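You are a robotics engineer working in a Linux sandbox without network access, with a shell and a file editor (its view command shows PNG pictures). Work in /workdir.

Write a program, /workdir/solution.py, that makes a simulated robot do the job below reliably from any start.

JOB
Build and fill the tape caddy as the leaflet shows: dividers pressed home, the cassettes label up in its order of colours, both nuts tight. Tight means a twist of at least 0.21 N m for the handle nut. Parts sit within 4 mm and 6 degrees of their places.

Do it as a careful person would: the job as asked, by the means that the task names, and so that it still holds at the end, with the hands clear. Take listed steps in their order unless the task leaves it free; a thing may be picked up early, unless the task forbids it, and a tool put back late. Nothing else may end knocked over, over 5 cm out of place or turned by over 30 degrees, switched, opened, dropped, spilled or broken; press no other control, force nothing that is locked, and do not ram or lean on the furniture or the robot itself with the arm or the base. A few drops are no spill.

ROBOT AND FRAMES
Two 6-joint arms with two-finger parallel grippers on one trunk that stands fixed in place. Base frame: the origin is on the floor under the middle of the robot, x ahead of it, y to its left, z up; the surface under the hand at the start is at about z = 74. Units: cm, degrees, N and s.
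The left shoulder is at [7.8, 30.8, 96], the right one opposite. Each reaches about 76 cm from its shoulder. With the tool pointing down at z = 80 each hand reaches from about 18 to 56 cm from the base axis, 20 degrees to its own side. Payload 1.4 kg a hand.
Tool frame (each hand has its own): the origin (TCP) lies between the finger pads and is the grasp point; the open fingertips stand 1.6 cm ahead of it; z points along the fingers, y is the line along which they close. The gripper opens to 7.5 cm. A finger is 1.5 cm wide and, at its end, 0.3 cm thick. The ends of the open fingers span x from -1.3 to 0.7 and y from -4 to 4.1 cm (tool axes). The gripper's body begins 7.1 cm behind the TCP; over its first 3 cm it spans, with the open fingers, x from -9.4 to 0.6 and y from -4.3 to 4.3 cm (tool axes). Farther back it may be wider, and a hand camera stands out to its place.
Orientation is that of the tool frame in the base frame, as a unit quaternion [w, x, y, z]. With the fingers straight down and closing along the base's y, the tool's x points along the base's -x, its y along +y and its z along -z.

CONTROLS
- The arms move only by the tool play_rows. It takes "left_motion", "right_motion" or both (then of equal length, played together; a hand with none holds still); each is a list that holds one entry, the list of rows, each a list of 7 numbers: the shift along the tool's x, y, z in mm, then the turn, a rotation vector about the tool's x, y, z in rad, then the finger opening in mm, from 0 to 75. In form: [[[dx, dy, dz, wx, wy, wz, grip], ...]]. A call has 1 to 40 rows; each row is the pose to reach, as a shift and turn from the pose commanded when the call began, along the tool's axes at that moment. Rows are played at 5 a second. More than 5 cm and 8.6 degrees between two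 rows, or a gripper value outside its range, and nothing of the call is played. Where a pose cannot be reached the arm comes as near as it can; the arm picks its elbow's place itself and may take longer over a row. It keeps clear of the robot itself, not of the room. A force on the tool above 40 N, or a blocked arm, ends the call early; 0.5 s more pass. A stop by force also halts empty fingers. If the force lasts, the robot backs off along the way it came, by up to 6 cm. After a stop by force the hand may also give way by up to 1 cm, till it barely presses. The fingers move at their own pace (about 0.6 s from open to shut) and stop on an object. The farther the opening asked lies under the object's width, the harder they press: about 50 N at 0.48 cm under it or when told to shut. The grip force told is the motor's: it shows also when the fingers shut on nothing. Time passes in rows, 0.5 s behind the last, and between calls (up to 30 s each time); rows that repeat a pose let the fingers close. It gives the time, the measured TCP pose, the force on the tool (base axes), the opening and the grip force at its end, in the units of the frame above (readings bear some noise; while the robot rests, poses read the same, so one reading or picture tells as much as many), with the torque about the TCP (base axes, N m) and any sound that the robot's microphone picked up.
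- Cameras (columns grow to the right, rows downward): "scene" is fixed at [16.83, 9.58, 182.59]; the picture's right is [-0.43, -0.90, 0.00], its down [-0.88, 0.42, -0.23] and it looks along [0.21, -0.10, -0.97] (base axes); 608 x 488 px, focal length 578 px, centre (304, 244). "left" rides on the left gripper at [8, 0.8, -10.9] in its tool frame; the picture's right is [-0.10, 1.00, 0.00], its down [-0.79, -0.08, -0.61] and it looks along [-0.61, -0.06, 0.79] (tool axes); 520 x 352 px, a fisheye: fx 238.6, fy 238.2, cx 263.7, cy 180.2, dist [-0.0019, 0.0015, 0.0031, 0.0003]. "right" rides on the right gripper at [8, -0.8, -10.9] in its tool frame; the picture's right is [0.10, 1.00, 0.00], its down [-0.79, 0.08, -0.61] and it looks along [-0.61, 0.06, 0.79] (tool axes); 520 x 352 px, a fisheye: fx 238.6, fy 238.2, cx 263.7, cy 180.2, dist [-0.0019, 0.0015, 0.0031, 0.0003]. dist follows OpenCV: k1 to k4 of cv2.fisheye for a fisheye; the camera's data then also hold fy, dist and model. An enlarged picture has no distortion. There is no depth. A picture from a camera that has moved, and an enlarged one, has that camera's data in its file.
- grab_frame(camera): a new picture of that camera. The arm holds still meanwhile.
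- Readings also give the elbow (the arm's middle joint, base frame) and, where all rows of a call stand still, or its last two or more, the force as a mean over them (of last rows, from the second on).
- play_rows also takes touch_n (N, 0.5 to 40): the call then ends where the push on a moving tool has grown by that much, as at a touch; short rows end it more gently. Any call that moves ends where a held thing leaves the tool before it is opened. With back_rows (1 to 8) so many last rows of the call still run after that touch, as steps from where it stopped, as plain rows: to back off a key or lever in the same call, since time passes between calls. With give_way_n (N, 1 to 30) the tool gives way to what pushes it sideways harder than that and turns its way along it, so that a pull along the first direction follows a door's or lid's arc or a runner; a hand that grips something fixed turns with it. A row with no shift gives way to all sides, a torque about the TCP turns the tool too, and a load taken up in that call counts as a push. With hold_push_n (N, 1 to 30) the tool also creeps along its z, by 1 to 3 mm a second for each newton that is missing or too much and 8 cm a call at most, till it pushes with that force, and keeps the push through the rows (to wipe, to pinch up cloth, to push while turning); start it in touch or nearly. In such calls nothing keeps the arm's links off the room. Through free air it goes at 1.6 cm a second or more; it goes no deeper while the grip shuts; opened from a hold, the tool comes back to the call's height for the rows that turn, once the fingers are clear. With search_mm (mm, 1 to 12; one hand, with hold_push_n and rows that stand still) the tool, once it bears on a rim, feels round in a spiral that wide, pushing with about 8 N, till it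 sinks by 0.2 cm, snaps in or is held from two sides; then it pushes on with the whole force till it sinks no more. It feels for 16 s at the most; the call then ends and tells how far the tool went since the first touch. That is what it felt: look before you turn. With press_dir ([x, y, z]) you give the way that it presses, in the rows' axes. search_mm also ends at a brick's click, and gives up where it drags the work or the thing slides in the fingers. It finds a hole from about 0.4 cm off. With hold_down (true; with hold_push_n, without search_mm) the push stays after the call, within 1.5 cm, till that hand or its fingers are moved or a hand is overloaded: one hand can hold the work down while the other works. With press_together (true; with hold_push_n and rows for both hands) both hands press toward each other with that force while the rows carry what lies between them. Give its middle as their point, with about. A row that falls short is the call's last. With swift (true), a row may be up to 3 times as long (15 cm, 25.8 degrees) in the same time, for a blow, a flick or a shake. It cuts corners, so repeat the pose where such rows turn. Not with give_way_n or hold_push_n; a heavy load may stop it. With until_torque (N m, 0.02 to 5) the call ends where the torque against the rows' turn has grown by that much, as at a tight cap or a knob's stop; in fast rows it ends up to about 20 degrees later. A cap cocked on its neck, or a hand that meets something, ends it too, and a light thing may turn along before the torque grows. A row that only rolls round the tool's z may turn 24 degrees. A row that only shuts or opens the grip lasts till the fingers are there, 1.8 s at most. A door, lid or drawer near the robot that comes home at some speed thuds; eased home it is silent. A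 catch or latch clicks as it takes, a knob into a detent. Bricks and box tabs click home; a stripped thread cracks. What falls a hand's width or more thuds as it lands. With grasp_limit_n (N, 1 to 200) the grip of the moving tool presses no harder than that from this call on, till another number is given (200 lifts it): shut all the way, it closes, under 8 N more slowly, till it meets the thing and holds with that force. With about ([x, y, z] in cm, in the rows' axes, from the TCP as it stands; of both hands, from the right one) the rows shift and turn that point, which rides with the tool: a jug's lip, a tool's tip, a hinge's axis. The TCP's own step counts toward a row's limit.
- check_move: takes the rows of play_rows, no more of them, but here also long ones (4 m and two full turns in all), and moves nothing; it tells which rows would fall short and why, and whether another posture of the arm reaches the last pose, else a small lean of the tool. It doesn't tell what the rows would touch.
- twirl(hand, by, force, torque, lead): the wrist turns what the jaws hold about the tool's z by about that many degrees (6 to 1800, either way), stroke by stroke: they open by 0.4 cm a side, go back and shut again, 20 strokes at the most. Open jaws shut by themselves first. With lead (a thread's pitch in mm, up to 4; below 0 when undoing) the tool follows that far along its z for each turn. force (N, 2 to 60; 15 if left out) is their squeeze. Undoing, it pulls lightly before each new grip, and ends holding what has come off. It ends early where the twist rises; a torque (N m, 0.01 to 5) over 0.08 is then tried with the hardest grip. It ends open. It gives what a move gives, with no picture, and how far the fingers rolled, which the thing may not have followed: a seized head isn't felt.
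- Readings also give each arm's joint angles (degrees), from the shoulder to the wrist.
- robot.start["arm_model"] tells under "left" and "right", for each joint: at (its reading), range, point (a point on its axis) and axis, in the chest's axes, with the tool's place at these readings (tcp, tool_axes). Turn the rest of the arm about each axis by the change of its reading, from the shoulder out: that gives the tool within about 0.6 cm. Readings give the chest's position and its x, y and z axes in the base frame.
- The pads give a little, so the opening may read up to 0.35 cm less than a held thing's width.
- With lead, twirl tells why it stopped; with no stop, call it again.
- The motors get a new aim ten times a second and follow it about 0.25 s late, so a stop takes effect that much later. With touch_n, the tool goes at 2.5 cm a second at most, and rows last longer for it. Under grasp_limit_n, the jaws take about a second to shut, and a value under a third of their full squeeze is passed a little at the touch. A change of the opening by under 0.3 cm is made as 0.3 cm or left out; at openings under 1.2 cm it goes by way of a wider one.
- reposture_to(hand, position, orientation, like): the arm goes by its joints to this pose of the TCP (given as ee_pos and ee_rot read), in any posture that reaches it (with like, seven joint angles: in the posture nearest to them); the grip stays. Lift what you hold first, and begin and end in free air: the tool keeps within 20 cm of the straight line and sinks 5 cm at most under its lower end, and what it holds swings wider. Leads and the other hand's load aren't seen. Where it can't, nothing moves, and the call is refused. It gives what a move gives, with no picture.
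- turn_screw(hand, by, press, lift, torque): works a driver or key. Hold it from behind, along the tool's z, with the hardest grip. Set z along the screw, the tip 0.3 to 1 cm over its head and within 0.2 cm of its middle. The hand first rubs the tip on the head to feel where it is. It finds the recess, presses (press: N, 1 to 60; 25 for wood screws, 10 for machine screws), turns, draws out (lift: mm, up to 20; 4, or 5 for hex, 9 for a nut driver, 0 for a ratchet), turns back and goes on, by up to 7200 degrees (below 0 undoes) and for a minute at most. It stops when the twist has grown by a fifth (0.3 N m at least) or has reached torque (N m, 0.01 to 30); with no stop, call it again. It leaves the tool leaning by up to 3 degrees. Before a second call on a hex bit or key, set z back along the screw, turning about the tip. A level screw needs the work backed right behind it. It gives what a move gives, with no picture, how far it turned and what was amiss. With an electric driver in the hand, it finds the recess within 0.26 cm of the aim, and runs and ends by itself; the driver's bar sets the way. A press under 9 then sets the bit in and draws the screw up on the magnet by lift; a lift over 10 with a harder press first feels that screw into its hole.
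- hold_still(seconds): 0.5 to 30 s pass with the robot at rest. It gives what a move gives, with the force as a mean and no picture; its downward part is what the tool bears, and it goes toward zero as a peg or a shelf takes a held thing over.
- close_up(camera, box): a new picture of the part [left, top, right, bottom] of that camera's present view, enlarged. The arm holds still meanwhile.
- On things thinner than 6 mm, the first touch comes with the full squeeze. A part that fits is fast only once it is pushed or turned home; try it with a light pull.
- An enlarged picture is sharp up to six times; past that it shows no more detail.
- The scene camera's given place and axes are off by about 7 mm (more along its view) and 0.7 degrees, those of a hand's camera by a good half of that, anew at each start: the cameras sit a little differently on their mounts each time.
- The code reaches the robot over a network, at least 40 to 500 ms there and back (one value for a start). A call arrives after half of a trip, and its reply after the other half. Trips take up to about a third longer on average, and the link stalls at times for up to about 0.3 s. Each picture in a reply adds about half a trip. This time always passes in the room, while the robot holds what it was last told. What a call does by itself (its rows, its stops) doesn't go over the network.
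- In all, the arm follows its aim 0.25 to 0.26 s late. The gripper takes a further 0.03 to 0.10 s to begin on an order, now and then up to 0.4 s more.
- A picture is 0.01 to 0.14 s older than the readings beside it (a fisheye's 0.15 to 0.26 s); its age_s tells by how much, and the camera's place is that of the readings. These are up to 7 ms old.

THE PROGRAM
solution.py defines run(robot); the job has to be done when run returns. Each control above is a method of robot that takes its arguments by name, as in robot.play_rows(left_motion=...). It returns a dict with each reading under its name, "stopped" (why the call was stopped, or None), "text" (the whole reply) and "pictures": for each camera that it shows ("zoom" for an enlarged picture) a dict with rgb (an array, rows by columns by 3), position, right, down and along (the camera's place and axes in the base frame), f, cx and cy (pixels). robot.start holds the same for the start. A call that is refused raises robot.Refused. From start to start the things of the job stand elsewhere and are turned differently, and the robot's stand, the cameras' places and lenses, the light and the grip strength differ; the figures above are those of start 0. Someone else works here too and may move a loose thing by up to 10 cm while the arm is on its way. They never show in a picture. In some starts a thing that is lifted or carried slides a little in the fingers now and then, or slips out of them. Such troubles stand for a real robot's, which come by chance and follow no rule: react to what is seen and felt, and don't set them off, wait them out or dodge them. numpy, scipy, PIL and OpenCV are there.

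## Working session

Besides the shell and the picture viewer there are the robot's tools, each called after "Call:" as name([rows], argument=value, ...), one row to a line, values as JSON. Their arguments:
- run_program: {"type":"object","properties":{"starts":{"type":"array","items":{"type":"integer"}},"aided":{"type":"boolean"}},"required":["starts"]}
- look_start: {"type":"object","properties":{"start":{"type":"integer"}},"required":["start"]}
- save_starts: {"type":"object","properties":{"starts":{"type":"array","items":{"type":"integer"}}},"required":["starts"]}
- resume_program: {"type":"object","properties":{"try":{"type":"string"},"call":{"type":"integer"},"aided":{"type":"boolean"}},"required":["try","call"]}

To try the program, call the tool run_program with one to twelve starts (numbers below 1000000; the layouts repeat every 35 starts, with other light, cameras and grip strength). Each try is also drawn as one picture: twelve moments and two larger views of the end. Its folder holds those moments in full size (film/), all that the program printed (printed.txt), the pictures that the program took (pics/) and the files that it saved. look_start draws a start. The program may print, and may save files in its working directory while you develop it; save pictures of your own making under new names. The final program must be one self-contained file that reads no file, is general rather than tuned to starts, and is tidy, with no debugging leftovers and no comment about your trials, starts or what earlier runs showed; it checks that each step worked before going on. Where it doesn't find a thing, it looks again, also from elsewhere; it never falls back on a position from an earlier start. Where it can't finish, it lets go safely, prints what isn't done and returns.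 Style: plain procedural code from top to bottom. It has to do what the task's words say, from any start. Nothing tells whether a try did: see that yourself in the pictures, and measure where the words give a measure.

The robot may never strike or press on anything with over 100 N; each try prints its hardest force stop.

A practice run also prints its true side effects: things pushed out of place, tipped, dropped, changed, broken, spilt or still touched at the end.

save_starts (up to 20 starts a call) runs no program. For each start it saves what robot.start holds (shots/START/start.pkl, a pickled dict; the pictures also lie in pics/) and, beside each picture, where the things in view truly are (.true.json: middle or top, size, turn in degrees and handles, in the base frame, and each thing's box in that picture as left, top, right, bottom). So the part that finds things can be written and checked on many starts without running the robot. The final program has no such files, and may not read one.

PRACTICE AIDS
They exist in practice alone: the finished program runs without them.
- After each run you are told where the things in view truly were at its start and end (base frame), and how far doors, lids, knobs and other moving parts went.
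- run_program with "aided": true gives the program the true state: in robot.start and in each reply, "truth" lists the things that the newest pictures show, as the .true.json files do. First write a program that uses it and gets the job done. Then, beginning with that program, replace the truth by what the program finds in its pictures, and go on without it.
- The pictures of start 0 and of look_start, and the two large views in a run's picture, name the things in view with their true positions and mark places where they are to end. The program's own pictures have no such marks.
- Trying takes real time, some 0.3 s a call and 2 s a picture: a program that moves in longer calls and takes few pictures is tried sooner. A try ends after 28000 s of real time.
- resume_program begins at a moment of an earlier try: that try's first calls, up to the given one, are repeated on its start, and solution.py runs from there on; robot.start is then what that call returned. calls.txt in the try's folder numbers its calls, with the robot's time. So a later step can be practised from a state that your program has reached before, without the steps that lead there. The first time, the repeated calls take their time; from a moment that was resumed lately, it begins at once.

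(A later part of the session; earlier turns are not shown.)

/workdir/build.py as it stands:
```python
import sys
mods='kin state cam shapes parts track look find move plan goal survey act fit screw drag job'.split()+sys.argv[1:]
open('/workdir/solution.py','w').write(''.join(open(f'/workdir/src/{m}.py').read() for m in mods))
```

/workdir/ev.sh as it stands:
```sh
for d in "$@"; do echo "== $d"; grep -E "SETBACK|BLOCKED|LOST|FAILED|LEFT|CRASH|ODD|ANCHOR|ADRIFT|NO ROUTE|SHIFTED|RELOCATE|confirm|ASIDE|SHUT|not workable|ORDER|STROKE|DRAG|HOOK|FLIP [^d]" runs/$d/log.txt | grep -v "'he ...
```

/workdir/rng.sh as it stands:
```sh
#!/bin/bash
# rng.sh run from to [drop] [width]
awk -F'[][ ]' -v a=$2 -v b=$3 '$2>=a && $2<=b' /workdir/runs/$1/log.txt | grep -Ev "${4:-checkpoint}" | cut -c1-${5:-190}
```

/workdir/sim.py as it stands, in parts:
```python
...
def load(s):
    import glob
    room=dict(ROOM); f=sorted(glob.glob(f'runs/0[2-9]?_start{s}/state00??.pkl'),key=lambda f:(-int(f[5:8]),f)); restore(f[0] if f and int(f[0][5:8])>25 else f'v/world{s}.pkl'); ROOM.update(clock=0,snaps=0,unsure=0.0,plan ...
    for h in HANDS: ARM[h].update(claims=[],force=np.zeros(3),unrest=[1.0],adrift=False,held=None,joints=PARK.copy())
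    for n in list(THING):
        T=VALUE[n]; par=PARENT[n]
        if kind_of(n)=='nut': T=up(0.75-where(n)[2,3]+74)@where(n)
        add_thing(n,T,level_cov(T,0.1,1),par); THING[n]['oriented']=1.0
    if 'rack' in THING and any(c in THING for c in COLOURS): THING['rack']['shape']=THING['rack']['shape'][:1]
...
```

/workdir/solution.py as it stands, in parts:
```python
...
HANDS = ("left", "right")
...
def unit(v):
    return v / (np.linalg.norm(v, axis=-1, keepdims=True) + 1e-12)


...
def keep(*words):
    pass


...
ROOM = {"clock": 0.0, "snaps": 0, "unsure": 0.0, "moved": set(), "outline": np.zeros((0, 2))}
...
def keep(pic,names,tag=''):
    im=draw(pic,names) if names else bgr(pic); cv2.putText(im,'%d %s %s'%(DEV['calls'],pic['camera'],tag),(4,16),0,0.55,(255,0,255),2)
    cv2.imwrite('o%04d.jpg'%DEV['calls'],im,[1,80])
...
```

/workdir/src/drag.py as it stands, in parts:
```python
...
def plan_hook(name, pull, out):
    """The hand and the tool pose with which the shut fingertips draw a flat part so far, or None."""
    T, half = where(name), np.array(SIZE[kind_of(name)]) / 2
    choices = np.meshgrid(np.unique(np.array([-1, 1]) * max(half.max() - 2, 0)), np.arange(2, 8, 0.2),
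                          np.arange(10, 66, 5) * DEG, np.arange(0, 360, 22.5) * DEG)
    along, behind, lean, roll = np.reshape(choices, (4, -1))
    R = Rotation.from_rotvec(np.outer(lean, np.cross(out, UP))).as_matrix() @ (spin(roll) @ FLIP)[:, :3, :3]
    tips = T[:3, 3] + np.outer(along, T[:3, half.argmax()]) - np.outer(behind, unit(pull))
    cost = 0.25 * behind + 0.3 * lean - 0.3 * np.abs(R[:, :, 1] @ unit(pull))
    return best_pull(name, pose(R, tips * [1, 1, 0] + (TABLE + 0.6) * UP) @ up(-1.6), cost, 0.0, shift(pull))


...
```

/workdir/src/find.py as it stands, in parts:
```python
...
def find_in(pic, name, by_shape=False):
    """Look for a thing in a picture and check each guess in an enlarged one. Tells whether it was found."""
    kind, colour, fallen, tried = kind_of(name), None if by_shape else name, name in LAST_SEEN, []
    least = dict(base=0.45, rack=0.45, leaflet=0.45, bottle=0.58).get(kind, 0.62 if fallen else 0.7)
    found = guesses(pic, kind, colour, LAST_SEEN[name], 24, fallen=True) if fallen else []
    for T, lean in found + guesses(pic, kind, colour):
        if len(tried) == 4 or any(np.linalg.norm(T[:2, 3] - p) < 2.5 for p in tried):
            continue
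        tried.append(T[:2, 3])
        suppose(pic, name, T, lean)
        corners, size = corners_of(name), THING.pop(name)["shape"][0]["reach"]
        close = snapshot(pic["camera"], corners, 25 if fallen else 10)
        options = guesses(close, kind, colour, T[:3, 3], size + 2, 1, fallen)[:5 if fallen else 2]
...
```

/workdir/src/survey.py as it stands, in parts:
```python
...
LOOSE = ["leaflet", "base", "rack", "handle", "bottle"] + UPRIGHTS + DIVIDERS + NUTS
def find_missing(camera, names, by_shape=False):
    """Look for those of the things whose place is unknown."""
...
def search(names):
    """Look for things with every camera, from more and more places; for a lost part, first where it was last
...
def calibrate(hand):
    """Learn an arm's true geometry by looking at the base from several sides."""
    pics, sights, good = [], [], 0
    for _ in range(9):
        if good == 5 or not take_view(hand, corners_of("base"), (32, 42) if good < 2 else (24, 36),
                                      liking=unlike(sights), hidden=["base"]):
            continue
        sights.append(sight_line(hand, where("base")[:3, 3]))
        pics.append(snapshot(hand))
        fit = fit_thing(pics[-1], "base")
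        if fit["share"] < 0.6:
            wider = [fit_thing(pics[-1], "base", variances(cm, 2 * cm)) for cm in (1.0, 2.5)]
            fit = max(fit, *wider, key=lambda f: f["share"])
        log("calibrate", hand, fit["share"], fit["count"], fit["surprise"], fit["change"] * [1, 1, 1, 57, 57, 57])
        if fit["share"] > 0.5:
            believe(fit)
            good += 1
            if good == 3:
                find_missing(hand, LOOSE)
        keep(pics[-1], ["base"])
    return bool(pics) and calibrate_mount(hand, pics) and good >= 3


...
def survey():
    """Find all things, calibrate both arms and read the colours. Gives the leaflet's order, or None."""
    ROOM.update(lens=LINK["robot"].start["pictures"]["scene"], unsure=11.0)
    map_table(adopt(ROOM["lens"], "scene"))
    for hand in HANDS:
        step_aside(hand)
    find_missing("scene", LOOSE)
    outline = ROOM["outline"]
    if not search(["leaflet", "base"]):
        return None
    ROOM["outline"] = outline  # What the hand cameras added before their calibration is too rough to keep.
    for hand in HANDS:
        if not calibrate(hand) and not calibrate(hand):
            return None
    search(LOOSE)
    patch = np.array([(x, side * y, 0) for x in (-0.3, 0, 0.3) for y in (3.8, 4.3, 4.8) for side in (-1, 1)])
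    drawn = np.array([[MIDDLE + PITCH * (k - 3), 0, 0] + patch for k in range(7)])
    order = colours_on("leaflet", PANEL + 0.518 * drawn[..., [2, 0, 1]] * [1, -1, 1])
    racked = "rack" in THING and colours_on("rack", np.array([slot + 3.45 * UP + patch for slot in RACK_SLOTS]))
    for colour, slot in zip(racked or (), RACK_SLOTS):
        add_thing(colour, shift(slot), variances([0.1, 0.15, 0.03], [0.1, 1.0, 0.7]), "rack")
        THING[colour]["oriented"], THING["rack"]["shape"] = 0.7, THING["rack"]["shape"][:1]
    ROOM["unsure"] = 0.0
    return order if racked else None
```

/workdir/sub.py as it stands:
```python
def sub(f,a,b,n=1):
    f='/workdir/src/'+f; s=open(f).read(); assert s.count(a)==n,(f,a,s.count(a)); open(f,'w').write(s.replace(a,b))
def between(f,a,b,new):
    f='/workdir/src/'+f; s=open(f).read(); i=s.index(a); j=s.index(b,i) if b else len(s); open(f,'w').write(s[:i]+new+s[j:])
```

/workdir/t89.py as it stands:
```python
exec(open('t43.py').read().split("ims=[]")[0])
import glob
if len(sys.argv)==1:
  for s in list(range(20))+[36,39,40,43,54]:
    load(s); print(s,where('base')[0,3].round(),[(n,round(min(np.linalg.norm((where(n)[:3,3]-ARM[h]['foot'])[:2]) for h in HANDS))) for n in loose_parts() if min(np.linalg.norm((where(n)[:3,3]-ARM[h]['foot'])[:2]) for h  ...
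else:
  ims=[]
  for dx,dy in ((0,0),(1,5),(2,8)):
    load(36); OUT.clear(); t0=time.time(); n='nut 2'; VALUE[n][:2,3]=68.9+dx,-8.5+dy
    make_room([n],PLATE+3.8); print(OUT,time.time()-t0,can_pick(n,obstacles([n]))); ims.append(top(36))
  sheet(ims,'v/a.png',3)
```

View /workdir/v/m.jpg

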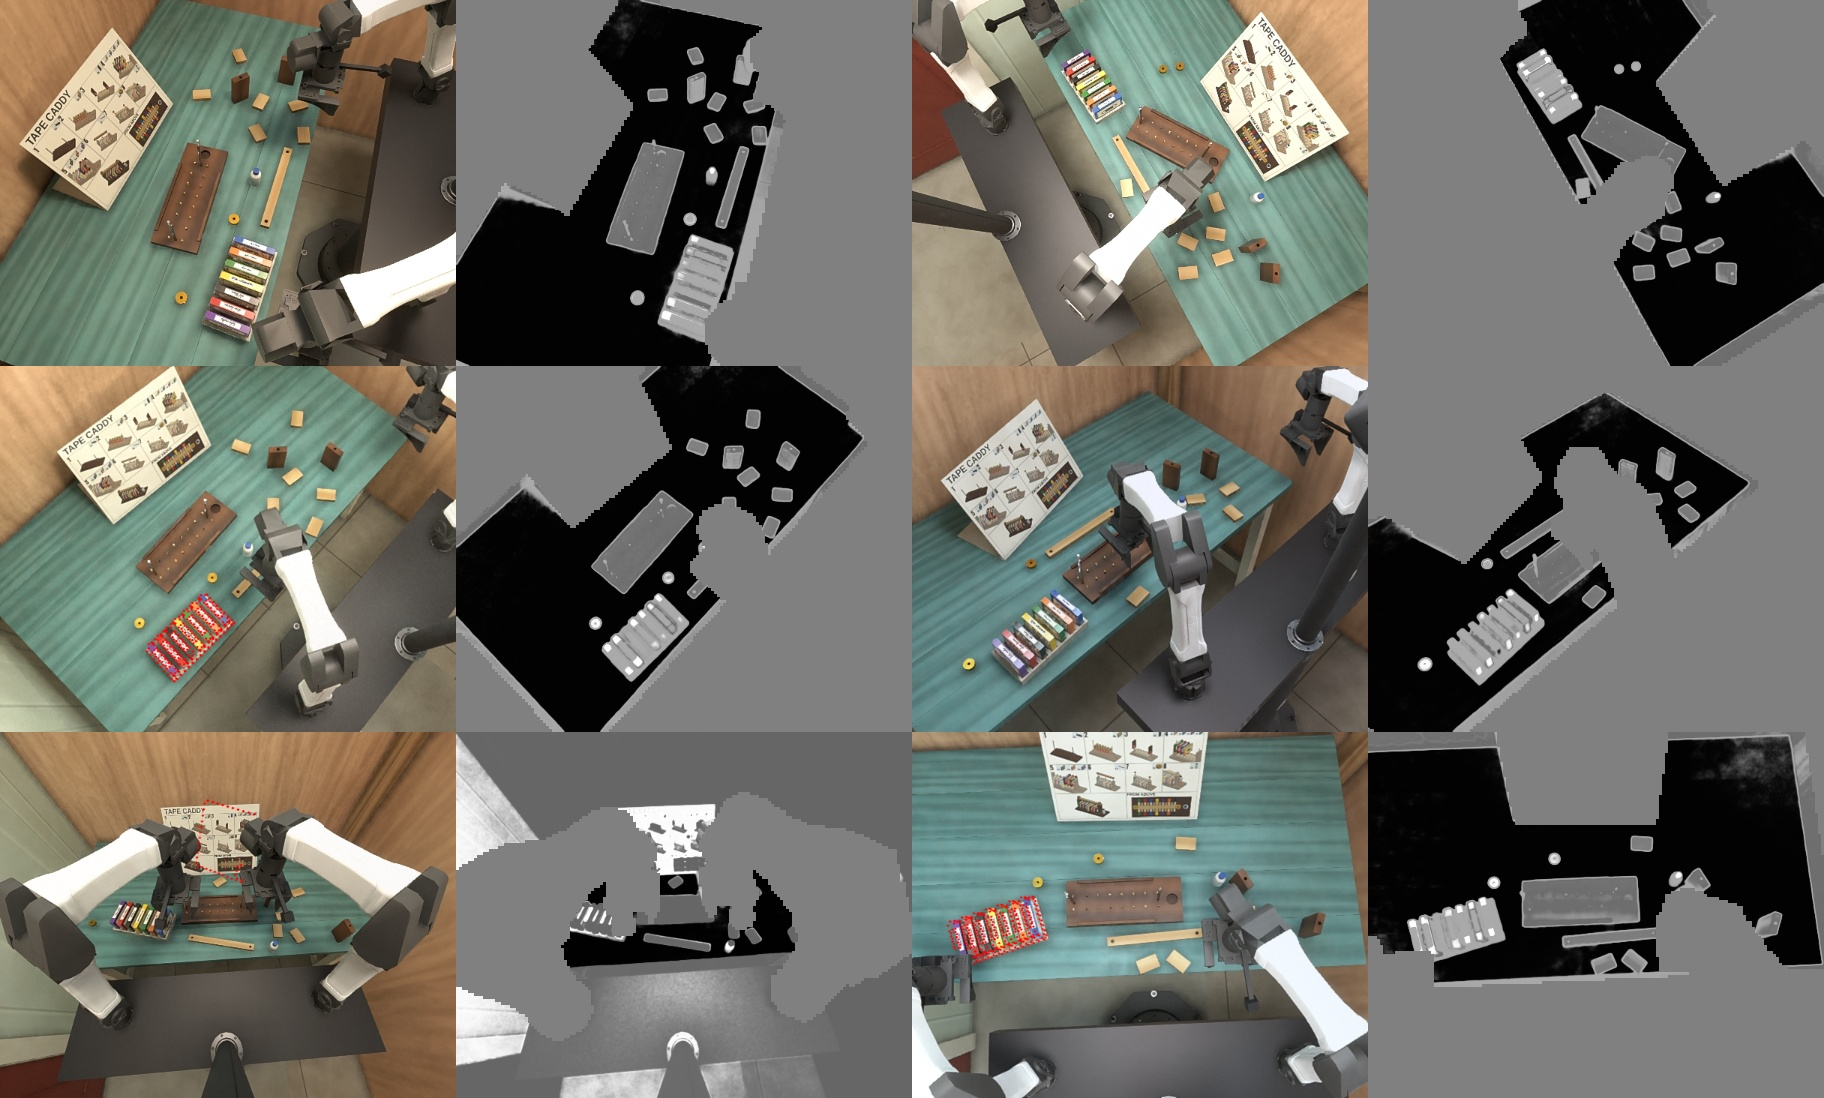

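```bash
cd /workdir && cat > e.py <<'E'
from sub import *
sub('survey.py','''            if good == 3:
                find_missing(hand, LOOSE)
''','')
between('survey.py','''    outline = ROOM["outline"]''','''    search(LOOSE)''','''    outline = ROOM["outline"]
    if not search(["base"]) or not all(calibrate(hand) or calibrate(hand) for hand in HANDS):
        return None
    ROOM["outline"] = outline  # What the hand cameras added before their calibration is too rough to keep.
    if not search(["leaflet"]):
        return None
''')
sub('find.py','''    least = dict(base=0.45, rack=0.45, leaflet=0.45, bottle=0.58).get(kind, 0.62 if fallen else 0.7)
''','''    least = dict(base=0.6, rack=0.6, leaflet=0.52, bottle=0.58).get(kind, 0.62 if fallen else 0.7)
''')
E
python e.py; python build.py devrun devjob && python lint.py solution.py | tail -5
```

```text
unused globals: ['os']
long lines [1279, 2957, 2958, 2970, 2988, 2990, 2991] lines 3022
```

Call:
run_program(starts=[45,36,39,53,35])

```text
start 45: the program ran to its end; ended at 3153 s after 1768 calls; force stops 0; side effects: none; picture: runs/035_start45/film.png
truly, at the start (base frame, cm): caddy base middle [54.7, 4.9, 81.7], turned -75.0 degrees; caddy upright middle [45.2, -38.8, 79.2], turned 152.0 degrees; caddy upright middle [29.5, -46.9, 79.2], turned 18.0 degrees; caddy handle middle [32.5, 5.1, 74.8], turned 116.0 degrees; head cleaner bottle middle [48.0, -28.0, 77.7], turned 167.0 degrees; green cassette middle [34.6, 28.3, 78.0], turned -93.0 degrees; red cassette middle [35.2, 38.2, 78.0], turned -93.0 degrees; blue cassette middle [34.2, 21.7, 78.0], turned -93.0 degrees; yellow cassette middle [34.8, 31.6, 78.0], turned -93.0 degrees; purple cassette middle [35.4, 41.4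, 78.0], turned -93.0 degrees; orange cassette middle [34.4, 25.0, 78.0], turned -93.0 degrees; black cassette middle [35.0, 34.9, 78.0], turned -93.0 degrees; tape divider middle [45.8, -48.5, 74.7], turned 54.0 degrees; tape divider middle [50.2, -21.0, 74.7], turned 120.0 degrees; tape divider middle [26.4, -18.3, 74.7], turned -9.0 degrees; tape divider middle [40.8, -19.9, 74.7], turned -147.0 degrees
truly, at the end (base frame, cm): caddy base middle [54.6, 4.8, 81.7], turned -76.0 degrees; caddy upright middle [56.9, -4.5, 81.2], turned 104.0 degrees; caddy handle middle [54.0, 7.1, 87.3], turned 104.0 degrees; head cleaner bottle middle [58.0, -8.3, 78.4], turned 179.0 degrees; green cassette middle [51.7, 16.9, 79.4], turned -76.0 degrees; red cassette middle [52.4, 13.6, 79.4], turned -76.0 degrees; blue cassette middle [53.2, 10.4, 79.4], turned -76.0 degrees; yellow cassette middle [54.1, 7.2, 79.4], turned -76.0 degrees; purple cassette middle [54.8, 4.0, 79.4], turned -75.0 degrees; orange cassette middle [55.5, 0.6, 79.4], turned -76.0 degrees; black cassette middle [56.5, -2.6, 79.4], turned 104.0 degrees; tape divider middle [56.0, -0.9, 77.9], turned -76.0 degrees; tape divider middle [55.2, 2.3, 77.9], turned 104.0 degrees; tape divider middle [54.4, 5.6, 77.9], turned 104.0 degrees; handle nut middle [56.9, -4.5, 88.8], turned 93.0 degrees; handle nut middle [51.1, 18.8, 88.8], turned 122.0 degrees

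start 36: the program ran to its end; ended at 2640 s after 1929 calls; force stops 0; side effects: none; picture: runs/035_start36/film.png
truly, at the start (base frame, cm): caddy base middle [57.0, -5.8, 81.7], turned -87.0 degrees; caddy upright middle [38.0, -28.2, 79.2], turned 154.0 degrees; caddy upright middle [59.1, -29.6, 79.2], turned 69.0 degrees; caddy handle middle [40.8, -9.4, 74.8], turned 77.0 degrees; head cleaner bottle middle [53.0, -42.7, 77.7], turned 93.0 degrees; green cassette middle [43.8, 23.8, 78.0], turned -86.0 degrees; red cassette middle [43.1, 33.7, 78.0], turned -86.0 degrees; blue cassette middle [44.3, 17.2, 78.0], turned -86.0 degrees; yellow cassette middle [43.6, 27.1, 78.0], turned -86.0 degrees; purple cassette middle [42.9, 37.0, 78.0], turned -86.0 degrees; orange cassette middle [44.1, 20.5, 78.0], turned -86.0 degrees; black cassette middle [43.4, 30.4, 78.0], turned -86.0 degrees; tape divider middle [38.7, -49.0, 74.7], turned 63.0 degrees; tape divider middle [59.6, -38.5, 74.7], turned 9.0 degrees; tape divider middle [39.0, -40.5, 74.7], turned -103.0 degrees; tape divider middle [50.5, -28.1, 74.7], turned 96.0 degrees
truly, at the end (base frame, cm): caddy base middle [51.9, -8.2, 81.7], turned -88.0 degrees; caddy upright middle [51.4, 6.2, 81.2], turned 92.0 degrees; caddy upright middle [52.2, -17.9, 81.2], turned 92.0 degrees; caddy handle middle [51.8, -5.9, 87.3], turned 92.0 degrees; head cleaner bottle middle [52.4, -21.9, 78.4], turned -80.0 degrees; green cassette middle [51.5, 4.3, 79.4], turned -88.0 degrees; red cassette middle [51.6, 0.9, 79.4], turned -88.0 degrees; blue cassette middle [51.6, -2.6, 79.4], turned -88.0 degrees; yellow cassette middle [52.0, -5.9, 79.4], turned -88.0 degrees; purple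 cassette middle [52.0, -9.1, 79.4], turned -87.0 degrees; orange cassette middle [52.1, -12.5, 79.4], turned -87.0 degrees; black cassette middle [52.3, -15.9, 79.4], turned -88.0 degrees; tape divider middle [51.9, -7.5, 77.9], turned 92.0 degrees; tape divider middle [51.6, -0.8, 77.9], turned 92.0 degrees; tape divider middle [51.8, -4.2, 77.9], turned 92.0 degrees; tape divider middle [51.5, 2.5, 77.9], turned -88.0 degrees

start 39: the program ran to its end; ended at 2882 s after 1761 calls; force stops 0; side effects: none; picture: runs/035_start39/film.png
truly, at the start (base frame, cm): caddy base middle [54.7, -0.2, 81.7], turned -59.0 degrees; caddy upright middle [57.1, -50.0, 79.2], turned 145.0 degrees; caddy upright middle [57.0, -40.8, 79.2], turned -91.0 degrees; caddy handle middle [37.5, -1.0, 74.8], turned -90.0 degrees; head cleaner bottle middle [67.3, -29.1, 77.7], turned -156.0 degrees; green cassette middle [39.4, 28.6, 78.0], turned -85.0 degrees; red cassette middle [38.6, 38.5, 78.0], turned -85.0 degrees; blue cassette middle [40.0, 22.1, 78.0], turned -85.0 degrees; yellow cassette middle [39.2, 31.9, 78.0], turned -85.0 degrees; purple cassette middle [38.4, 41.8, 78.0], turned -85.0 degrees; orange cassette middle [39.7, 25.4, 78.0], turned -85.0 degrees; black cassette middle [38.9, 35.2, 78.0], turned -85.0 degrees; tape divider middle [36.1, -38.5, 74.7], turned 66.0 degrees; tape divider middle [32.3, -5.3, 74.7], turned -21.0 degrees; tape divider middle [40.9, -30.2, 74.7], turned 35.0 degrees; tape divider middle [48.0, -39.9, 74.7], turned -101.0 degrees
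truly, at the end (base frame, cm): caddy base middle [54.6, -0.3, 81.7], turned -60.0 degrees; caddy upright middle [59.5, -8.6, 81.2], turned -60.0 degrees; caddy upright middle [47.3, 12.1, 81.2], turned -60.0 degrees; caddy handle middle [53.5, 1.7, 87.3], turned -60.0 degrees; head cleaner bottle middle [61.6, -12.0, 78.4], turned -48.0 degrees; green cassette middle [48.3, 10.4, 79.4], turned 120.0 degrees; red cassette middle [50.1, 7.5, 79.4], turned -60.0 degrees; blue cassette middle [51.8, 4.6, 79.4], turned -60.0 degrees; yellow cassette middle [53.4, 1.8, 79.4], turned -60.0 degrees; purple cassette middle [55.1, -1.1, 79.4], turned -59.0 degrees; orange cassette middle [56.9, -4.0, 79.4], turned -59.0 degrees; black cassette middle [58.3, -7.0, 79.4], turned -59.0 degrees; tape divider middle [54.2, 0.3, 77.9], turned 120.0 degrees; tape divider middle [49.2, 9.0, 77.9], turned 120.0 degrees; tape divider middle [50.8, 6.1, 77.9], turned -60.0 degrees; tape divider middle [57.6, -5.5, 77.9], turned 120.0 degrees

start 53: the program ran to its end; ended at 2760 s after 1863 calls; force stops 0; side effects: none; picture: runs/035_start53/film.png
truly, at the start (base frame, cm): caddy base middle [50.0, 9.0, 81.7], turned -90.0 degrees; caddy upright middle [52.9, -23.8, 79.2], turned 118.0 degrees; caddy upright middle [40.0, -42.1, 79.2], turned -111.0 degrees; caddy handle middle [39.3, 0.8, 74.8], turned 93.0 degrees; head cleaner bottle middle [55.0, -18.5, 77.7], turned 94.0 degrees; green cassette middle [43.9, 40.6, 78.0], turned -75.0 degrees; red cassette middle [41.3, 50.1, 78.0], turned -75.0 degrees; blue cassette middle [45.6, 34.2, 78.0], turned -75.0 degrees; yellow cassette middle [43.0, 43.8, 78.0], turned -75.0 degrees; purple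 cassette middle [40.4, 53.3, 78.0], turned -75.0 degrees; orange cassette middle [44.8, 37.4, 78.0], turned -75.0 degrees; black cassette middle [42.2, 47.0, 78.0], turned -75.0 degrees; tape divider middle [34.7, -31.7, 74.7], turned 175.0 degrees; tape divider middle [32.2, -5.5, 74.7], turned -74.0 degrees; tape divider middle [44.7, -25.8, 74.7], turned 73.0 degrees; tape divider middle [34.4, -20.3, 74.7], turned -47.0 degrees
truly, at the end (base frame, cm): caddy base middle [50.0, 9.0, 81.7], turned -90.0 degrees; caddy upright middle [49.9, 23.5, 81.2], turned -90.0 degrees; caddy upright middle [49.9, -0.7, 81.2], turned -90.0 degrees; caddy handle middle [49.9, 11.5, 87.3], turned -90.0 degrees; head cleaner bottle middle [49.9, -4.6, 78.4], turned 114.0 degrees; green cassette middle [50.1, 21.4, 79.4], turned -90.0 degrees; red cassette middle [49.9, 18.1, 79.4], turned -90.0 degrees; blue cassette middle [49.9, 14.7, 79.4], turned -90.0 degrees; yellow cassette middle [49.9, 11.4, 79.4], turned -90.0 degrees; purple cassette middle [49.9, 8.1, 79.4], turned -90.0 degrees; orange cassette middle [49.8, 4.7, 79.4], turned -90.0 degrees; black cassette middle [50.0, 1.2, 79.4], turned -90.0 degrees; tape divider middle [49.9, 3.0, 77.9], turned 89.0 degrees; tape divider middle [50.0, 16.4, 77.9], turned 90.0 degrees; tape divider middle [50.0, 6.4, 77.9], turned -90.0 degrees; tape divider middle [50.0, 9.7, 77.9], turned -91.0 degrees

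start 35: the program ran to its end; ended at 2793 s after 1693 calls; force stops 0; side effects: none; picture: runs/035_start35/film.png
truly, at the start (base frame, cm): caddy base middle [45.0, -1.0, 81.7], turned -90.0 degrees; caddy upright middle [44.5, -25.1, 79.2], turned -116.0 degrees; caddy upright middle [44.5, -33.1, 79.2], turned -112.0 degrees; caddy handle middle [32.9, -5.9, 74.8], turned 80.0 degrees; head cleaner bottle middle [31.7, -24.2, 77.7], turned -170.0 degrees; green cassette middle [36.6, 28.6, 78.0], turned -83.0 degrees; red cassette middle [35.3, 38.4, 78.0], turned -83.0 degrees; blue cassette middle [37.4, 22.0, 78.0], turned -83.0 degrees; yellow cassette middle [36.1, 31.8, 78.0], turned -83.0 degrees; purple cassette middle [34.9, 41.6, 78.0], turned -83.0 degrees; orange cassette middle [37.0, 25.3, 78.0], turned -83.0 degrees; black cassette middle [35.7, 35.1, 78.0], turned -83.0 degrees; tape divider middle [38.0, -24.4, 74.7], turned 0.0 degrees; tape divider middle [54.5, -38.0, 74.7], turned 166.0 degrees; tape divider middle [31.2, -31.5, 74.7], turned -102.0 degrees; tape divider middle [57.1, 4.8, 74.7], turned 44.0 degrees
truly, at the end (base frame, cm): caddy base middle [44.9, -1.0, 81.7], turned -90.0 degrees; caddy upright middle [44.9, 13.5, 81.2], turned -90.0 degrees; caddy upright middle [44.8, -10.6, 81.2], turned -90.0 degrees; caddy handle middle [44.8, 1.4, 87.3], turned 90.0 degrees; head cleaner bottle middle [45.0, -14.7, 78.4], turned 3.0 degrees; green cassette middle [44.9, 11.5, 79.4], turned -90.0 degrees; red cassette middle [44.8, 8.1, 79.4], turned -90.0 degrees; blue cassette middle [44.9, 4.7, 79.4], turned -90.0 degrees; yellow cassette middle [44.9, 1.4, 79.4], turned -90.0 degrees; purple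 cassette middle [44.9, -2.0, 79.4], turned -90.0 degrees; orange cassette middle [45.0, -5.4, 79.4], turned -90.0 degrees; black cassette middle [44.9, -8.8, 79.4], turned -90.0 degrees; tape divider middle [44.9, 3.1, 77.9], turned 90.0 degrees; tape divider middle [44.9, -3.6, 77.9], turned -90.0 degrees; tape divider middle [44.9, -0.3, 77.9], turned -90.0 degrees; tape divider middle [44.9, 9.8, 77.9], turned -89.0 degrees
```

```bash
cd /workdir; ./ev.sh 035_start{45,36,39,53,35}; cat src/screw.py
```

```text
== 035_start45
[71 156s 9] confirm leaflet True
[130 268s 28] ORDER ok missing []
[616 1156s 131] LOST upright 2
[616 1156s 131] SETBACK pick
[624 1174s 137] confirm upright 2 True
[1027 1826s 209] BLOCKED purple 3.94
[1047 1853s 212] BLOCKED purple 3.92
[1285 2225s 256] play_rows ODD {'stopped': 'stopped in row 3 (left hand): the held thing left the tool'}
[1288 2231s 256] NO ROUTE left
[1288 2231s 256] LOST nut 2
[1288 2231s 256] SETBACK fit
[1294 2243s 260] confirm nut 2 True
[1336 2306s 268] STROKE left 200 -0.996 [-0.49  0.    1.25]
[1526 2695s 280] STROKE right 120 -0.423 [-0.71  0.    0.97]
== 035_start36
[50 82s 14] ORDER ok missing []
[50 82s 14] SHUT IN nut 2
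[50 82s 14] HOOK nut 2 [-1.42 -4.9   0.  ] None
[50 82s 15] HOOK nut 2 [-2.04 -2.34  0.  ] None
[50 82s 15] HOOK nut 2 [-1.99 -0.68  0.  ] None
[50 82s 15] HOOK nut 2 [-2.06  0.41  0.  ] None
[50 82s 15] HOOK nut 2 [-2.5   1.83  0.  ] None
[50 82s 15] HOOK nut 2 [ 0.34 -5.09  0.  ] ('right', [[0.07, -0.79, 0.61, 67.66], [-0.98, 0.07, 0.21, -5.85], [-0.21, -0.61, -0.77, 75.83]])
[70 114s 17] LOST nut 2
[77 127s 19] confirm nut 2 True
[77 127s 19] SHUT IN nut 2
[77 127s 20] HOOK nut 2 [-2.95 -0.95  0.  ] None
[77 127s 20] HOOK nut 2 [-1.51 -4.87  0.  ] None
[77 127s 20] HOOK nut 2 [-2.08 -2.3   0.  ] None
[77 127s 20] HOOK nut 2 [-3.03  0.65  0.  ] None
[77 127s 20] HOOK nut 2 [-2.47  1.87  0.  ] None
[77 127s 20] HOOK nut 2 [ 0.25 -5.09  0.  ] None
[77 127s 20] HOOK nut 2 [-2.76  4.29  0.  ] None
[77 127s 22] DRAG 9.62 4.5 0 ('right', array([[ -0.57,  -0.05,   0.82,  56.95],
[91 152s 33] RELOCATE base scene [0.91 0.91 0.91 0.91 0.91 0.9  0.9  0.9  0.9  0.9  0.9  0.9 ]
[92 152s 36] ASIDE PLAN handle [('left', 2.6, [58.5, 46.5, 74.8])]
[120 206s 41] ASIDE PLAN divider 3 [('right', 6.0, [48.0, -31.5, 74.7])]
[150 245s 45] DRAG -14.4 4.5 3 ('left', array([[-0.5 ,  0.1 ,  0.86, 55.37],
[164 268s 57] RELOCATE base scene [0.91 0.91 0.91 0.91 0.91 0.91 0.91 0.91 0.91 0.91 0.91 0.91]
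[166 268s 58] SHUT IN nut 2
[166 268s 58] HOOK nut 2 [-4.85 -1.57  0.  ] None
[166 268s 58] HOOK nut 2 [-3.42 -3.78  0.  ] None
[166 268s 58] HOOK nut 2 [-4.99  1.07  0.  ] None
[166 268s 58] HOOK nut 2 [-1.5  -4.87  0.  ] ('right', [[0.09, -0.73, 0.67, 69.28], [-0.97, 0.09, 0.22, -6.82], [-0.22, -0.67, -0.71, 75.73]])
[181 309s 60] LOST nut 2
[187 318s 63] confirm nut 2 True
[187 318s 63] SHUT IN nut 2
[187 318s 63] HOOK nut 2 [-4.91 -1.37  0.  ] None
[187 318s 63] HOOK nut 2 [-3.57 -3.65  0.  ] None
[187 318s 63] HOOK nut 2 [-4.94  1.27  0.  ] None
[187 318s 63] HOOK nut 2 [-1.69 -4.81  0.  ] ('right', [[0.36, -0.7, 0.62, 70.28], [-0.93, -0.32, 0.17, -9.62], [0.08, -0.64, -0.77, 75.83]])
[202 337s 65] LOST nut 2
[208 345s 67] confirm nut 2 True
[208 345s 68] SHUT IN nut 2
[208 345s 68] HOOK nut 2 [-4.98 -1.1   0.  ] None
[208 345s 68] HOOK nut 2 [-3.76 -3.44  0.  ] None
[208 345s 68] HOOK nut 2 [-4.86  1.54  0.  ] None
[208 345s 68] HOOK nut 2 [-3.76  3.45  0.  ] None
[208 345s 68] HOOK nut 2 [-1.96 -4.71  0.  ] ('right', [[-0.33, 0.64, 0.69, 72.01], [0.93, 0.32, 0.15, -11.56], [-0.12, 0.7, -0.71, 75.73]])
[221 368s 69] LOST nut 2
[227 380s 72] confirm nut 2 True
[708 1038s 122] BLOCKED divider 5 1.13
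[939 1305s 138] BLOCKED red 3.92
[1014 1386s 144] BLOCKED blue 3.9
[1027 1398s 145] BLOCKED blue 3.91
[1059 1428s 146] SETBACK fit
[1443 1869s 178] STROKE left 140 -0.866 [-0.5   0.    1.12]
[1659 2225s 186] STROKE right 110 -0.966 [-0.46  0.    1.37]
== 035_start39
[70 131s 21] confirm upright 1 True
[72 137s 21] confirm upright 2 True
[74 137s 21] ORDER ok missing []
[307 515s 42] BLOCKED divider 5 1.17
[847 1350s 88] BLOCKED blue 3.88
[863 1370s 89] BLOCKED blue 3.84
[883 1393s 90] ASIDE [-0.07 -0.37]
[883 1393s 90] BLOCKED blue 0.666
[1261 1941s 122] STROKE left 200 -0.996 [-0.49  0.    1.4 ]
[1481 2376s 132] BLOCKED nut 1 0.639
[1502 2401s 133] STROKE right 120 -0.574 [-0.82  0.    1.12]
== 035_start53
[55 82s 17] ORDER ok missing []
[130 200s 28] NO ROUTE left
[596 904s 72] BLOCKED upright 1 13.4
[612 920s 73] BLOCKED upright 1 13.4
[716 1064s 79] BLOCKED upright 2 13.4
[817 1193s 87] play_rows ODD {'stopped': 'stopped in row 11 (left hand): the held thing left the tool'}
[819 1194s 87] LOST red
[819 1194s 87] SETBACK pick
[825 1204s 89] confirm red False
[831 1221s 92] confirm red True
[867 1266s 96] BLOCKED red 3.9
[936 1349s 102] BLOCKED blue 3.88
[1052 1490s 110] play_rows ODD {'stopped': 'stopped in row 9 (left hand): the held thing left the tool'}
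[1054 1492s 110] LOST purple
[1054 1492s 110] SETBACK pick
[1062 1510s 113] confirm purple True
[1074 1526s 114] play_rows ODD {'stopped': 'stopped in row 7 (left hand): the held thing left the tool'}
[1076 1528s 114] LOST purple
[1076 1528s 114] SETBACK pick
[1084 1544s 118] confirm purple True
[1248 1736s 129] BLOCKED black 0.756
[1264 1754s 130] ASIDE [-0.09 -0.39]
[1264 1754s 130] BLOCKED black 0.652
[1277 1768s 130] ASIDE [-0.14 -0.49]
[1277 1768s 130] BLOCKED black 0.484
[1387 1915s 139] STROKE left 200 -0.996 [-0.09  0.    1.25]
[1546 2228s 144] play_rows ODD {'stopped': 'stopped in row 6 (left hand): the held thing left the tool'}
[1548 2229s 144] LOST nut 1
[1548 2229s 144] SETBACK pick
[1554 2241s 147] confirm nut 1 True
[1598 2301s 151] STROKE right 130 -0.819 [-0.57  0.    1.22]
[1807 2674s 157] play_rows ODD {'stopped': 'stopped in row 7 (right hand): the held thing left the tool'}
[1809 2676s 157] LOST bottle
[1809 2676s 157] SETBACK pick
[1815 2685s 159] confirm bottle True
== 035_start35
[44 89s 13] ORDER ok missing []
[664 1113s 72] BLOCKED upright 1 0.452
[929 1479s 92] BLOCKED yellow 0.987
[1050 1645s 102] BLOCKED orange 0.944
[1179 1834s 113] play_rows ODD {'stopped': 'stopped in row 7 (left hand): the held thing left the tool', 'heard': 'thud'}
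[1181 1836s 113] NO ROUTE left
[1181 1836s 113] LOST handle
[1181 1836s 113] SETBACK fit
[1188 1856s 116] confirm handle True
[1268 1967s 124] BLOCKED nut 2 0.512
[1288 1993s 126] STROKE right 200 -1 [-0.4   0.    1.25]
[1471 2368s 133] BLOCKED nut 1 0.535
[1493 2395s 135] STROKE left 200 -0.996 [-0.49  0.    1.4 ]


# ---------------------------------------------------------------- screwing a nut down

NUT_HOME, LEAD, STRIDE, TIGHT = PLATE + 12.85, 0.125, 10 * DEG, 0.36


def best_stroke(name, whim):
    """The hand, the grasp and the angles from and to which a nut on its rod is turned farthest in one go."""
    G, _, cost = grasps("nut")
    some = np.flatnonzero(G[:, 2, 2] < -0.3)
    G, cost, turns = G[some], cost[some] + whim * RANDOM.random(len(some)), np.arange(0, -72, -1) * STRIDE
    home = where("base") @ shift([VALUE[name][0, 3], 0, NUT_HOME])
    T, boxes, best = (home @ spin(turns[:36]) @ G[:, None]).reshape(-1, 4, 4), obstacles([name]), (0, None)
    for hand in HANDS:
        crowd = np.where(np.minimum(solve(hand, T)[1], solve(hand, up(1.5) @ T)[1]) > 4, 0, np.inf)
        crowd[crowd == 0] = crowd_cost(hand, T[crowd == 0], np.full(np.sum(crowd == 0), 4.0), [np.eye(4)], boxes)
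        for most, worth in ((0.38, 1.0), (0.6, 0.6)):
            free, run = np.tile(crowd.reshape(-1, 36) < most, 2), np.zeros((len(G), 72))
            for k in range(1, 72):
                run[:, k] = (run[:, k - 1] + 1) * (free[:, k] & free[:, k - 1])
            score = worth * np.minimum(run, 20) / (cost + 0.5 * (1 + G[:, 2, 2]))[:, None]
            g, k = np.unravel_index(np.argmax(score), score.shape)
            if score[g, k] > best[0]:
                best = (score[g, k], (hand, G[g], turns[k] + min(run[g, k], 24) * STRIDE, turns[k]))
    return best[1]


def swing(hand, centre, angle):
    """Turn the tool about the plumb line through a point. While the fingers are shut, it sinks with the thread."""
    slope = LEAD / (2 * np.pi) * (ARM[hand]["grip"] == 0)
    angles = np.linspace(0, angle, int(abs(angle) / (7 * DEG)) + 2)
    return follow(hand, [up(slope * a) @ about(centre, a) @ where(hand) for a in angles[1:]])


def wrench(hand, centre, span):
    """Turn a nut on in small steps with the hardest grip, unless it proves free.
    Gives the highest twist felt, in N m, and the angle turned."""
    set_grip(hand, 0, grasp_limit_n=200)
    peak, turned = 0.0, 0.0
    while peak < TIGHT and turned < min(span, (9 if peak < 0.12 else 70) * DEG):
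        reply = swing(hand, centre, -2.5 * DEG)
        twist = reply[hand + "_wrist_torque"][2] + np.cross(where(hand)[:3, 3] - centre, ARM[hand]["force"])[2] / 100
        peak, turned = max(peak, twist), turned + 2.5 * DEG
        log("twist", twist, ARM[hand]["force"], reply.get("heard"))
    return peak, turned


def tighten(name, whim):
    """Run a nut that sits on its rod down, stroke by stroke, and pull it tight. Tells whether it is."""
    stroke = best_stroke(name, whim)
    if stroke is None:
        return False
    hand, G, first, last = stroke
    tips, tight, pulls = np.array([(0, s * 2.3, 1.5) for s in (-1, 1)]), False, 0

    def tool(angle):
        return where("base") @ shift(VALUE[name][:3, 3]) @ spin(angle) @ G

    ARM[hand]["grip"], planned, top = 46.0, tool(first), VALUE[name][2, 3]
    hover = up(hover_height(hand, planned, 1.5)) @ planned
    log("STROKE", hand, (first - last) / DEG, G[2, 2], G[:3, 3])
    sweep = [solve_exactly(hand, tool(angle)) for angle in np.linspace(first, last, 5)]
    if not approach(hand, solve_exactly(hand, hover), sweep):
        return False
    settle(hand, hover, tips, 0.25)
    for turns in np.arange(0, 12, (first - last) / (2 * np.pi)):
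        loosen(name, variances([0.01, 0.01, 0.08], 0.1))
        loosen("base", slack("base", 0.03, 0.1))
        if look(hand, ["base"], corners_of(name), 200)["base"] is False and not in_place("base"):
            break
        gone, height = look(hand, [name], border=20)[name] is False, VALUE[name][2, 3]
        log("NUT", turns, VALUE[name][:3, 3], where("base")[:3, 3])
        idle = height > max(top - LEAD * (turns - 3) / 2, NUT_HOME + 0.3)
        if gone or idle or np.linalg.norm((tool(first) - planned)[:2, 3]) > 1:
            break
        settle(hand, tool(first), tips, 0.13)
        centre, peak, turned = where(name)[:3, 3], 0, 0
        if height < NUT_HOME + 0.22:
            peak, turned = wrench(hand, centre, first - last)
            pulls += peak > 0.28
            tight = peak > TIGHT or pulls > 2
        if peak < 0.2:
            set_grip(hand, 0, grasp_limit_n=18)
            if height > SEAT["nut"] - 0.2:
                sink(hand, 0.15)
            swing(hand, centre, last - first + turned)
        set_grip(hand, 4.6)
        if tight:
            break
        sink(hand, -0.5)
        swing(hand, centre, first - last if peak < 0.2 else turned)
    rise(hand, hover_height(hand, where(hand), 2.5))
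    if not tight and VALUE[name][2, 3] > SEAT["nut"] - 0.4 and not ROOM["moved"]:
        THING[name]["seat"] = VALUE[name]
        inspect(name, hand)
    return tight
```

```bash
cd /workdir && grep -E "guesses nut" runs/035_start36/log.txt | sed -n '1,40p' | cut -c1-90 | awk '!s[$0]++' | tail -14; ./rng.sh 035_start36 166 181 | cut -c1-150 | grep -v "track scene" | head -24; ls runs/035_start36/o01[678]*.jpg; for s in 45 36 39 53 35; do grep twist runs/035_start$s/log.txt | awk '$5>0.2{printf "%s ",$5}'; echo; done
```

```text
[19 5s 11] guesses nut [(6.2, 0.81, [63.4, 17.4, 74.8], 0.03), (4.7, 0.9, [63.5, 17.4, 75.
[19 5s 11] guesses nut [(5.0, 0.65, [68.6, -8.2, 74.8], 0.03), (4.4, 0.79, [68.7, -8.3, 75
[20 5s 11] guesses nut [(6.1, 0.81, [68.7, -8.3, 74.8], 0.03), (5.2, 0.92, [68.8, -8.4, 75
[73 118s 18] guesses nut [(5.2, 0.72, [69.7, -9.3, 74.8], 0.03), (5.2, 0.73, [69.7, -9.4, 
[73 118s 18] guesses nut [(5.2, 0.72, [69.7, -9.4, 74.8], 0.03), (5.2, 0.72, [69.7, -9.3, 
[74 118s 19] guesses nut [(5.8, 0.81, [69.8, -9.2, 74.8], 0.03), (5.5, 0.86, [69.8, -9.2, 
[184 313s 61] guesses nut [(6.2, 0.85, [70.2, -11.9, 74.8], 0.03), (6.2, 0.85, [70.3, -11.
[184 313s 62] guesses nut [(6.2, 0.85, [70.3, -11.9, 74.8], 0.03), (6.2, 0.85, [70.3, -11.
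[185 313s 62] guesses nut [(6.2, 0.83, [70.4, -11.9, 74.8], 0.03), (6.0, 0.97, [70.3, -11.
[205 340s 66] guesses nut [(4.3, 0.66, [71.0, -15.7, 75.4], 0.03), (4.3, 0.66, [71.0, -15.
[206 340s 67] guesses nut [(5.4, 0.76, [71.5, -15.5, 74.8], 0.03), (5.1, 0.77, [70.8, -15.
[224 372s 70] guesses nut [(4.4, 0.65, [69.1, -20.0, 74.8], 0.03), (4.4, 0.65, [69.1, -20.
[224 372s 71] guesses nut [(4.4, 0.65, [69.1, -20.0, 74.8], 0.03), (4.4, 0.65, [69.1, -20.
[225 372s 71] guesses nut [(4.8, 0.69, [68.4, -19.8, 75.4], 0.03), (4.6, 0.68, [69.2, -19.
[166 268s 58] SHUT IN nut 2
[166 268s 58] HOOK nut 2 [-4.85 -1.57  0.  ] None
[166 268s 58] HOOK nut 2 [-3.42 -3.78  0.  ] None
[166 268s 58] HOOK nut 2 [-4.99  1.07  0.  ] None
[166 268s 58] HOOK nut 2 [-1.5  -4.87  0.  ] ('right', [[0.09, -0.73, 0.67, 69.28], [-0.97, 0.09, 0.22, -6.82], [-0.22, -0.67, -0.71, 75.73]])
[170 293s 59] track right nut 2 share 0.913 23 surprise 0.203 [-0.04  0.05  0.01  0.02  0.02 -0.03] 
[170 293s 60] track right base share 0.603 116 surprise 55.1 [ 0.02 -0.29  0.13 -0.08  0.2  -0.38] WIDE
[172 296s 60] nut sides nut 2 [0.64 0.41]
[172 296s 60] track right nut 2 share 0.662 65 surprise 1.47 [-0.08  0.12 -0.01  0.08 -0.04 -0.08] 
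[172 296s 60] settled 0 0.184 [-4.2 -1.7  0.9]
[176 300s 60] track right nut 2 share 0.554 83 surprise 1.31 [-0.05 -0.04  0.09 -0.12  0.06 -0.  ] 
[179 303s 60] settled 3 0.181 [-3.  -1.7  2.1]
[181 309s 60] LOST nut 2
runs/035_start36/o0164.jpg
runs/035_start36/o0165.jpg
runs/035_start36/o0166.jpg
runs/035_start36/o0169.jpg
runs/035_start36/o0170.jpg
runs/035_start36/o0172.jpg
runs/035_start36/o0176.jpg
runs/035_start36/o0182.jpg
runs/035_start36/o0185.jpg
runs/035_start36/o0187.jpg
runs/035_start36/o0189.jpg
0.235 0.206 0.295 0.361 0.226 0.58 
0.213 0.318 0.364 0.203 0.254 0.311 0.404 
0.225 0.271 0.261 0.34 0.414 0.251 0.201 0.253 0.374 
0.243 0.377 0.286 0.238 0.422 
0.268 0.325 0.423 0.261 0.294 0.342 0.39 
```

```bash
cd /workdir && export OMP_NUM_THREADS=1 OPENBLAS_NUM_THREADS=1; cat > e.py <<'E'
from sub import *
sub('drag.py','''    tips = T[:3, 3] + np.outer(along, T[:3, half.argmax()]) - np.outer(behind, unit(pull))
''','''    tips = T[:3, 3] + 0.8 * out + np.outer(along, T[:3, half.argmax()]) - np.outer(behind, unit(pull))
''')
sub('drag.py','np.arange(2, 8, 0.2)','np.arange(1.2, 7.5, 0.2)')
E
python e.py; sed -i "s/f=sorted(glob.glob(f'runs\/0\[2-9\]?_start{s}\/state00??.pkl')/f=sorted(glob.glob(f'runs\/0[2-9]?_start{s}\/state00??.pkl')/" sim.py; python t89.py 1 | cut -c1-900; cp -r src old/src_ctx11b; python build.py devrun devjob && python lint.py solution.py | tail -2
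```

```text
['**SHUT IN nut 2**', '<drag nut 2 right z=75.7 axis [ 0.67  0.23 -0.71] y [-0.74  0.09 -0.67]>', '([ 72. -10.  75.] -> [[-0.86, 66.97], [0.51, -7.09]])', '**SHUT IN nut 2**', '<drag nut 2 right z=75.8 axis [ 0.6   0.23 -0.77] y [-0.79  0.08 -0.6 ]>', '([67. -4. 75.] -> [[-0.86, 67.4], [0.51, -11.47]])', '**SHUT IN nut 2**', '<drag nut 2 right z=75.8 axis [ 0.62  0.19 -0.77] y [-0.79  0.06 -0.62]>', '([68. -6. 75.] -> [[-0.86, 67.54], [0.51, -15.87]])', '**SHUT IN nut 2**', "<aside nut 2 [('right', 2.9, [37.5, 9.0, 74.8])]>"] 3.3406691551208496 True
['**SHUT IN nut 2**', '**SHUT IN nut 2**', '<drag base right z=79.6 axis [ 0.82  0.04 -0.57] y [-0.05  1.   -0.  ]>', "<aside handle [('left', 2.6, [57.0, 46.5, 74.8])]>", "<aside divider 3 [('right', 6.0, [48.0, -31.5, 74.7])]>", '<drag base left z=79.6 axis [ 0.85 -0.14 -0.5 ] y [ 0.17  0.99 -0.  ]>', '**SHUT IN nut 2**', '<drag nut 2 right z=75.5 axis [ 0.76  0.31 -0.57] y [-0.64  0.15 -0.76]>', '([73. -6. 75.] -> [[-0.86, 67.22], [0.51, -0.02]])'] 12.861768245697021 True
['**SHUT IN nut 2**', '**SHUT IN nut 2**', '<drag base right z=79.6 axis [ 0.82  0.04 -0.57] y [-0.05  1.   -0.  ]>', "<aside handle [('left', 2.6, [57.0, 46.5, 74.8])]>", "<aside divider 3 [('right', 6.0, [48.0, -31.5, 74.7])]>", '<drag base left z=79.6 axis [ 0.85 -0.14 -0.5 ] y [ 0.17  0.99 -0.  ]>', '**SHUT IN nut 2**'] 10.821345329284668 False
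unused globals: ['os']
long lines [1279, 2957, 2958, 2970, 2988, 2990, 2991] lines 3022
```

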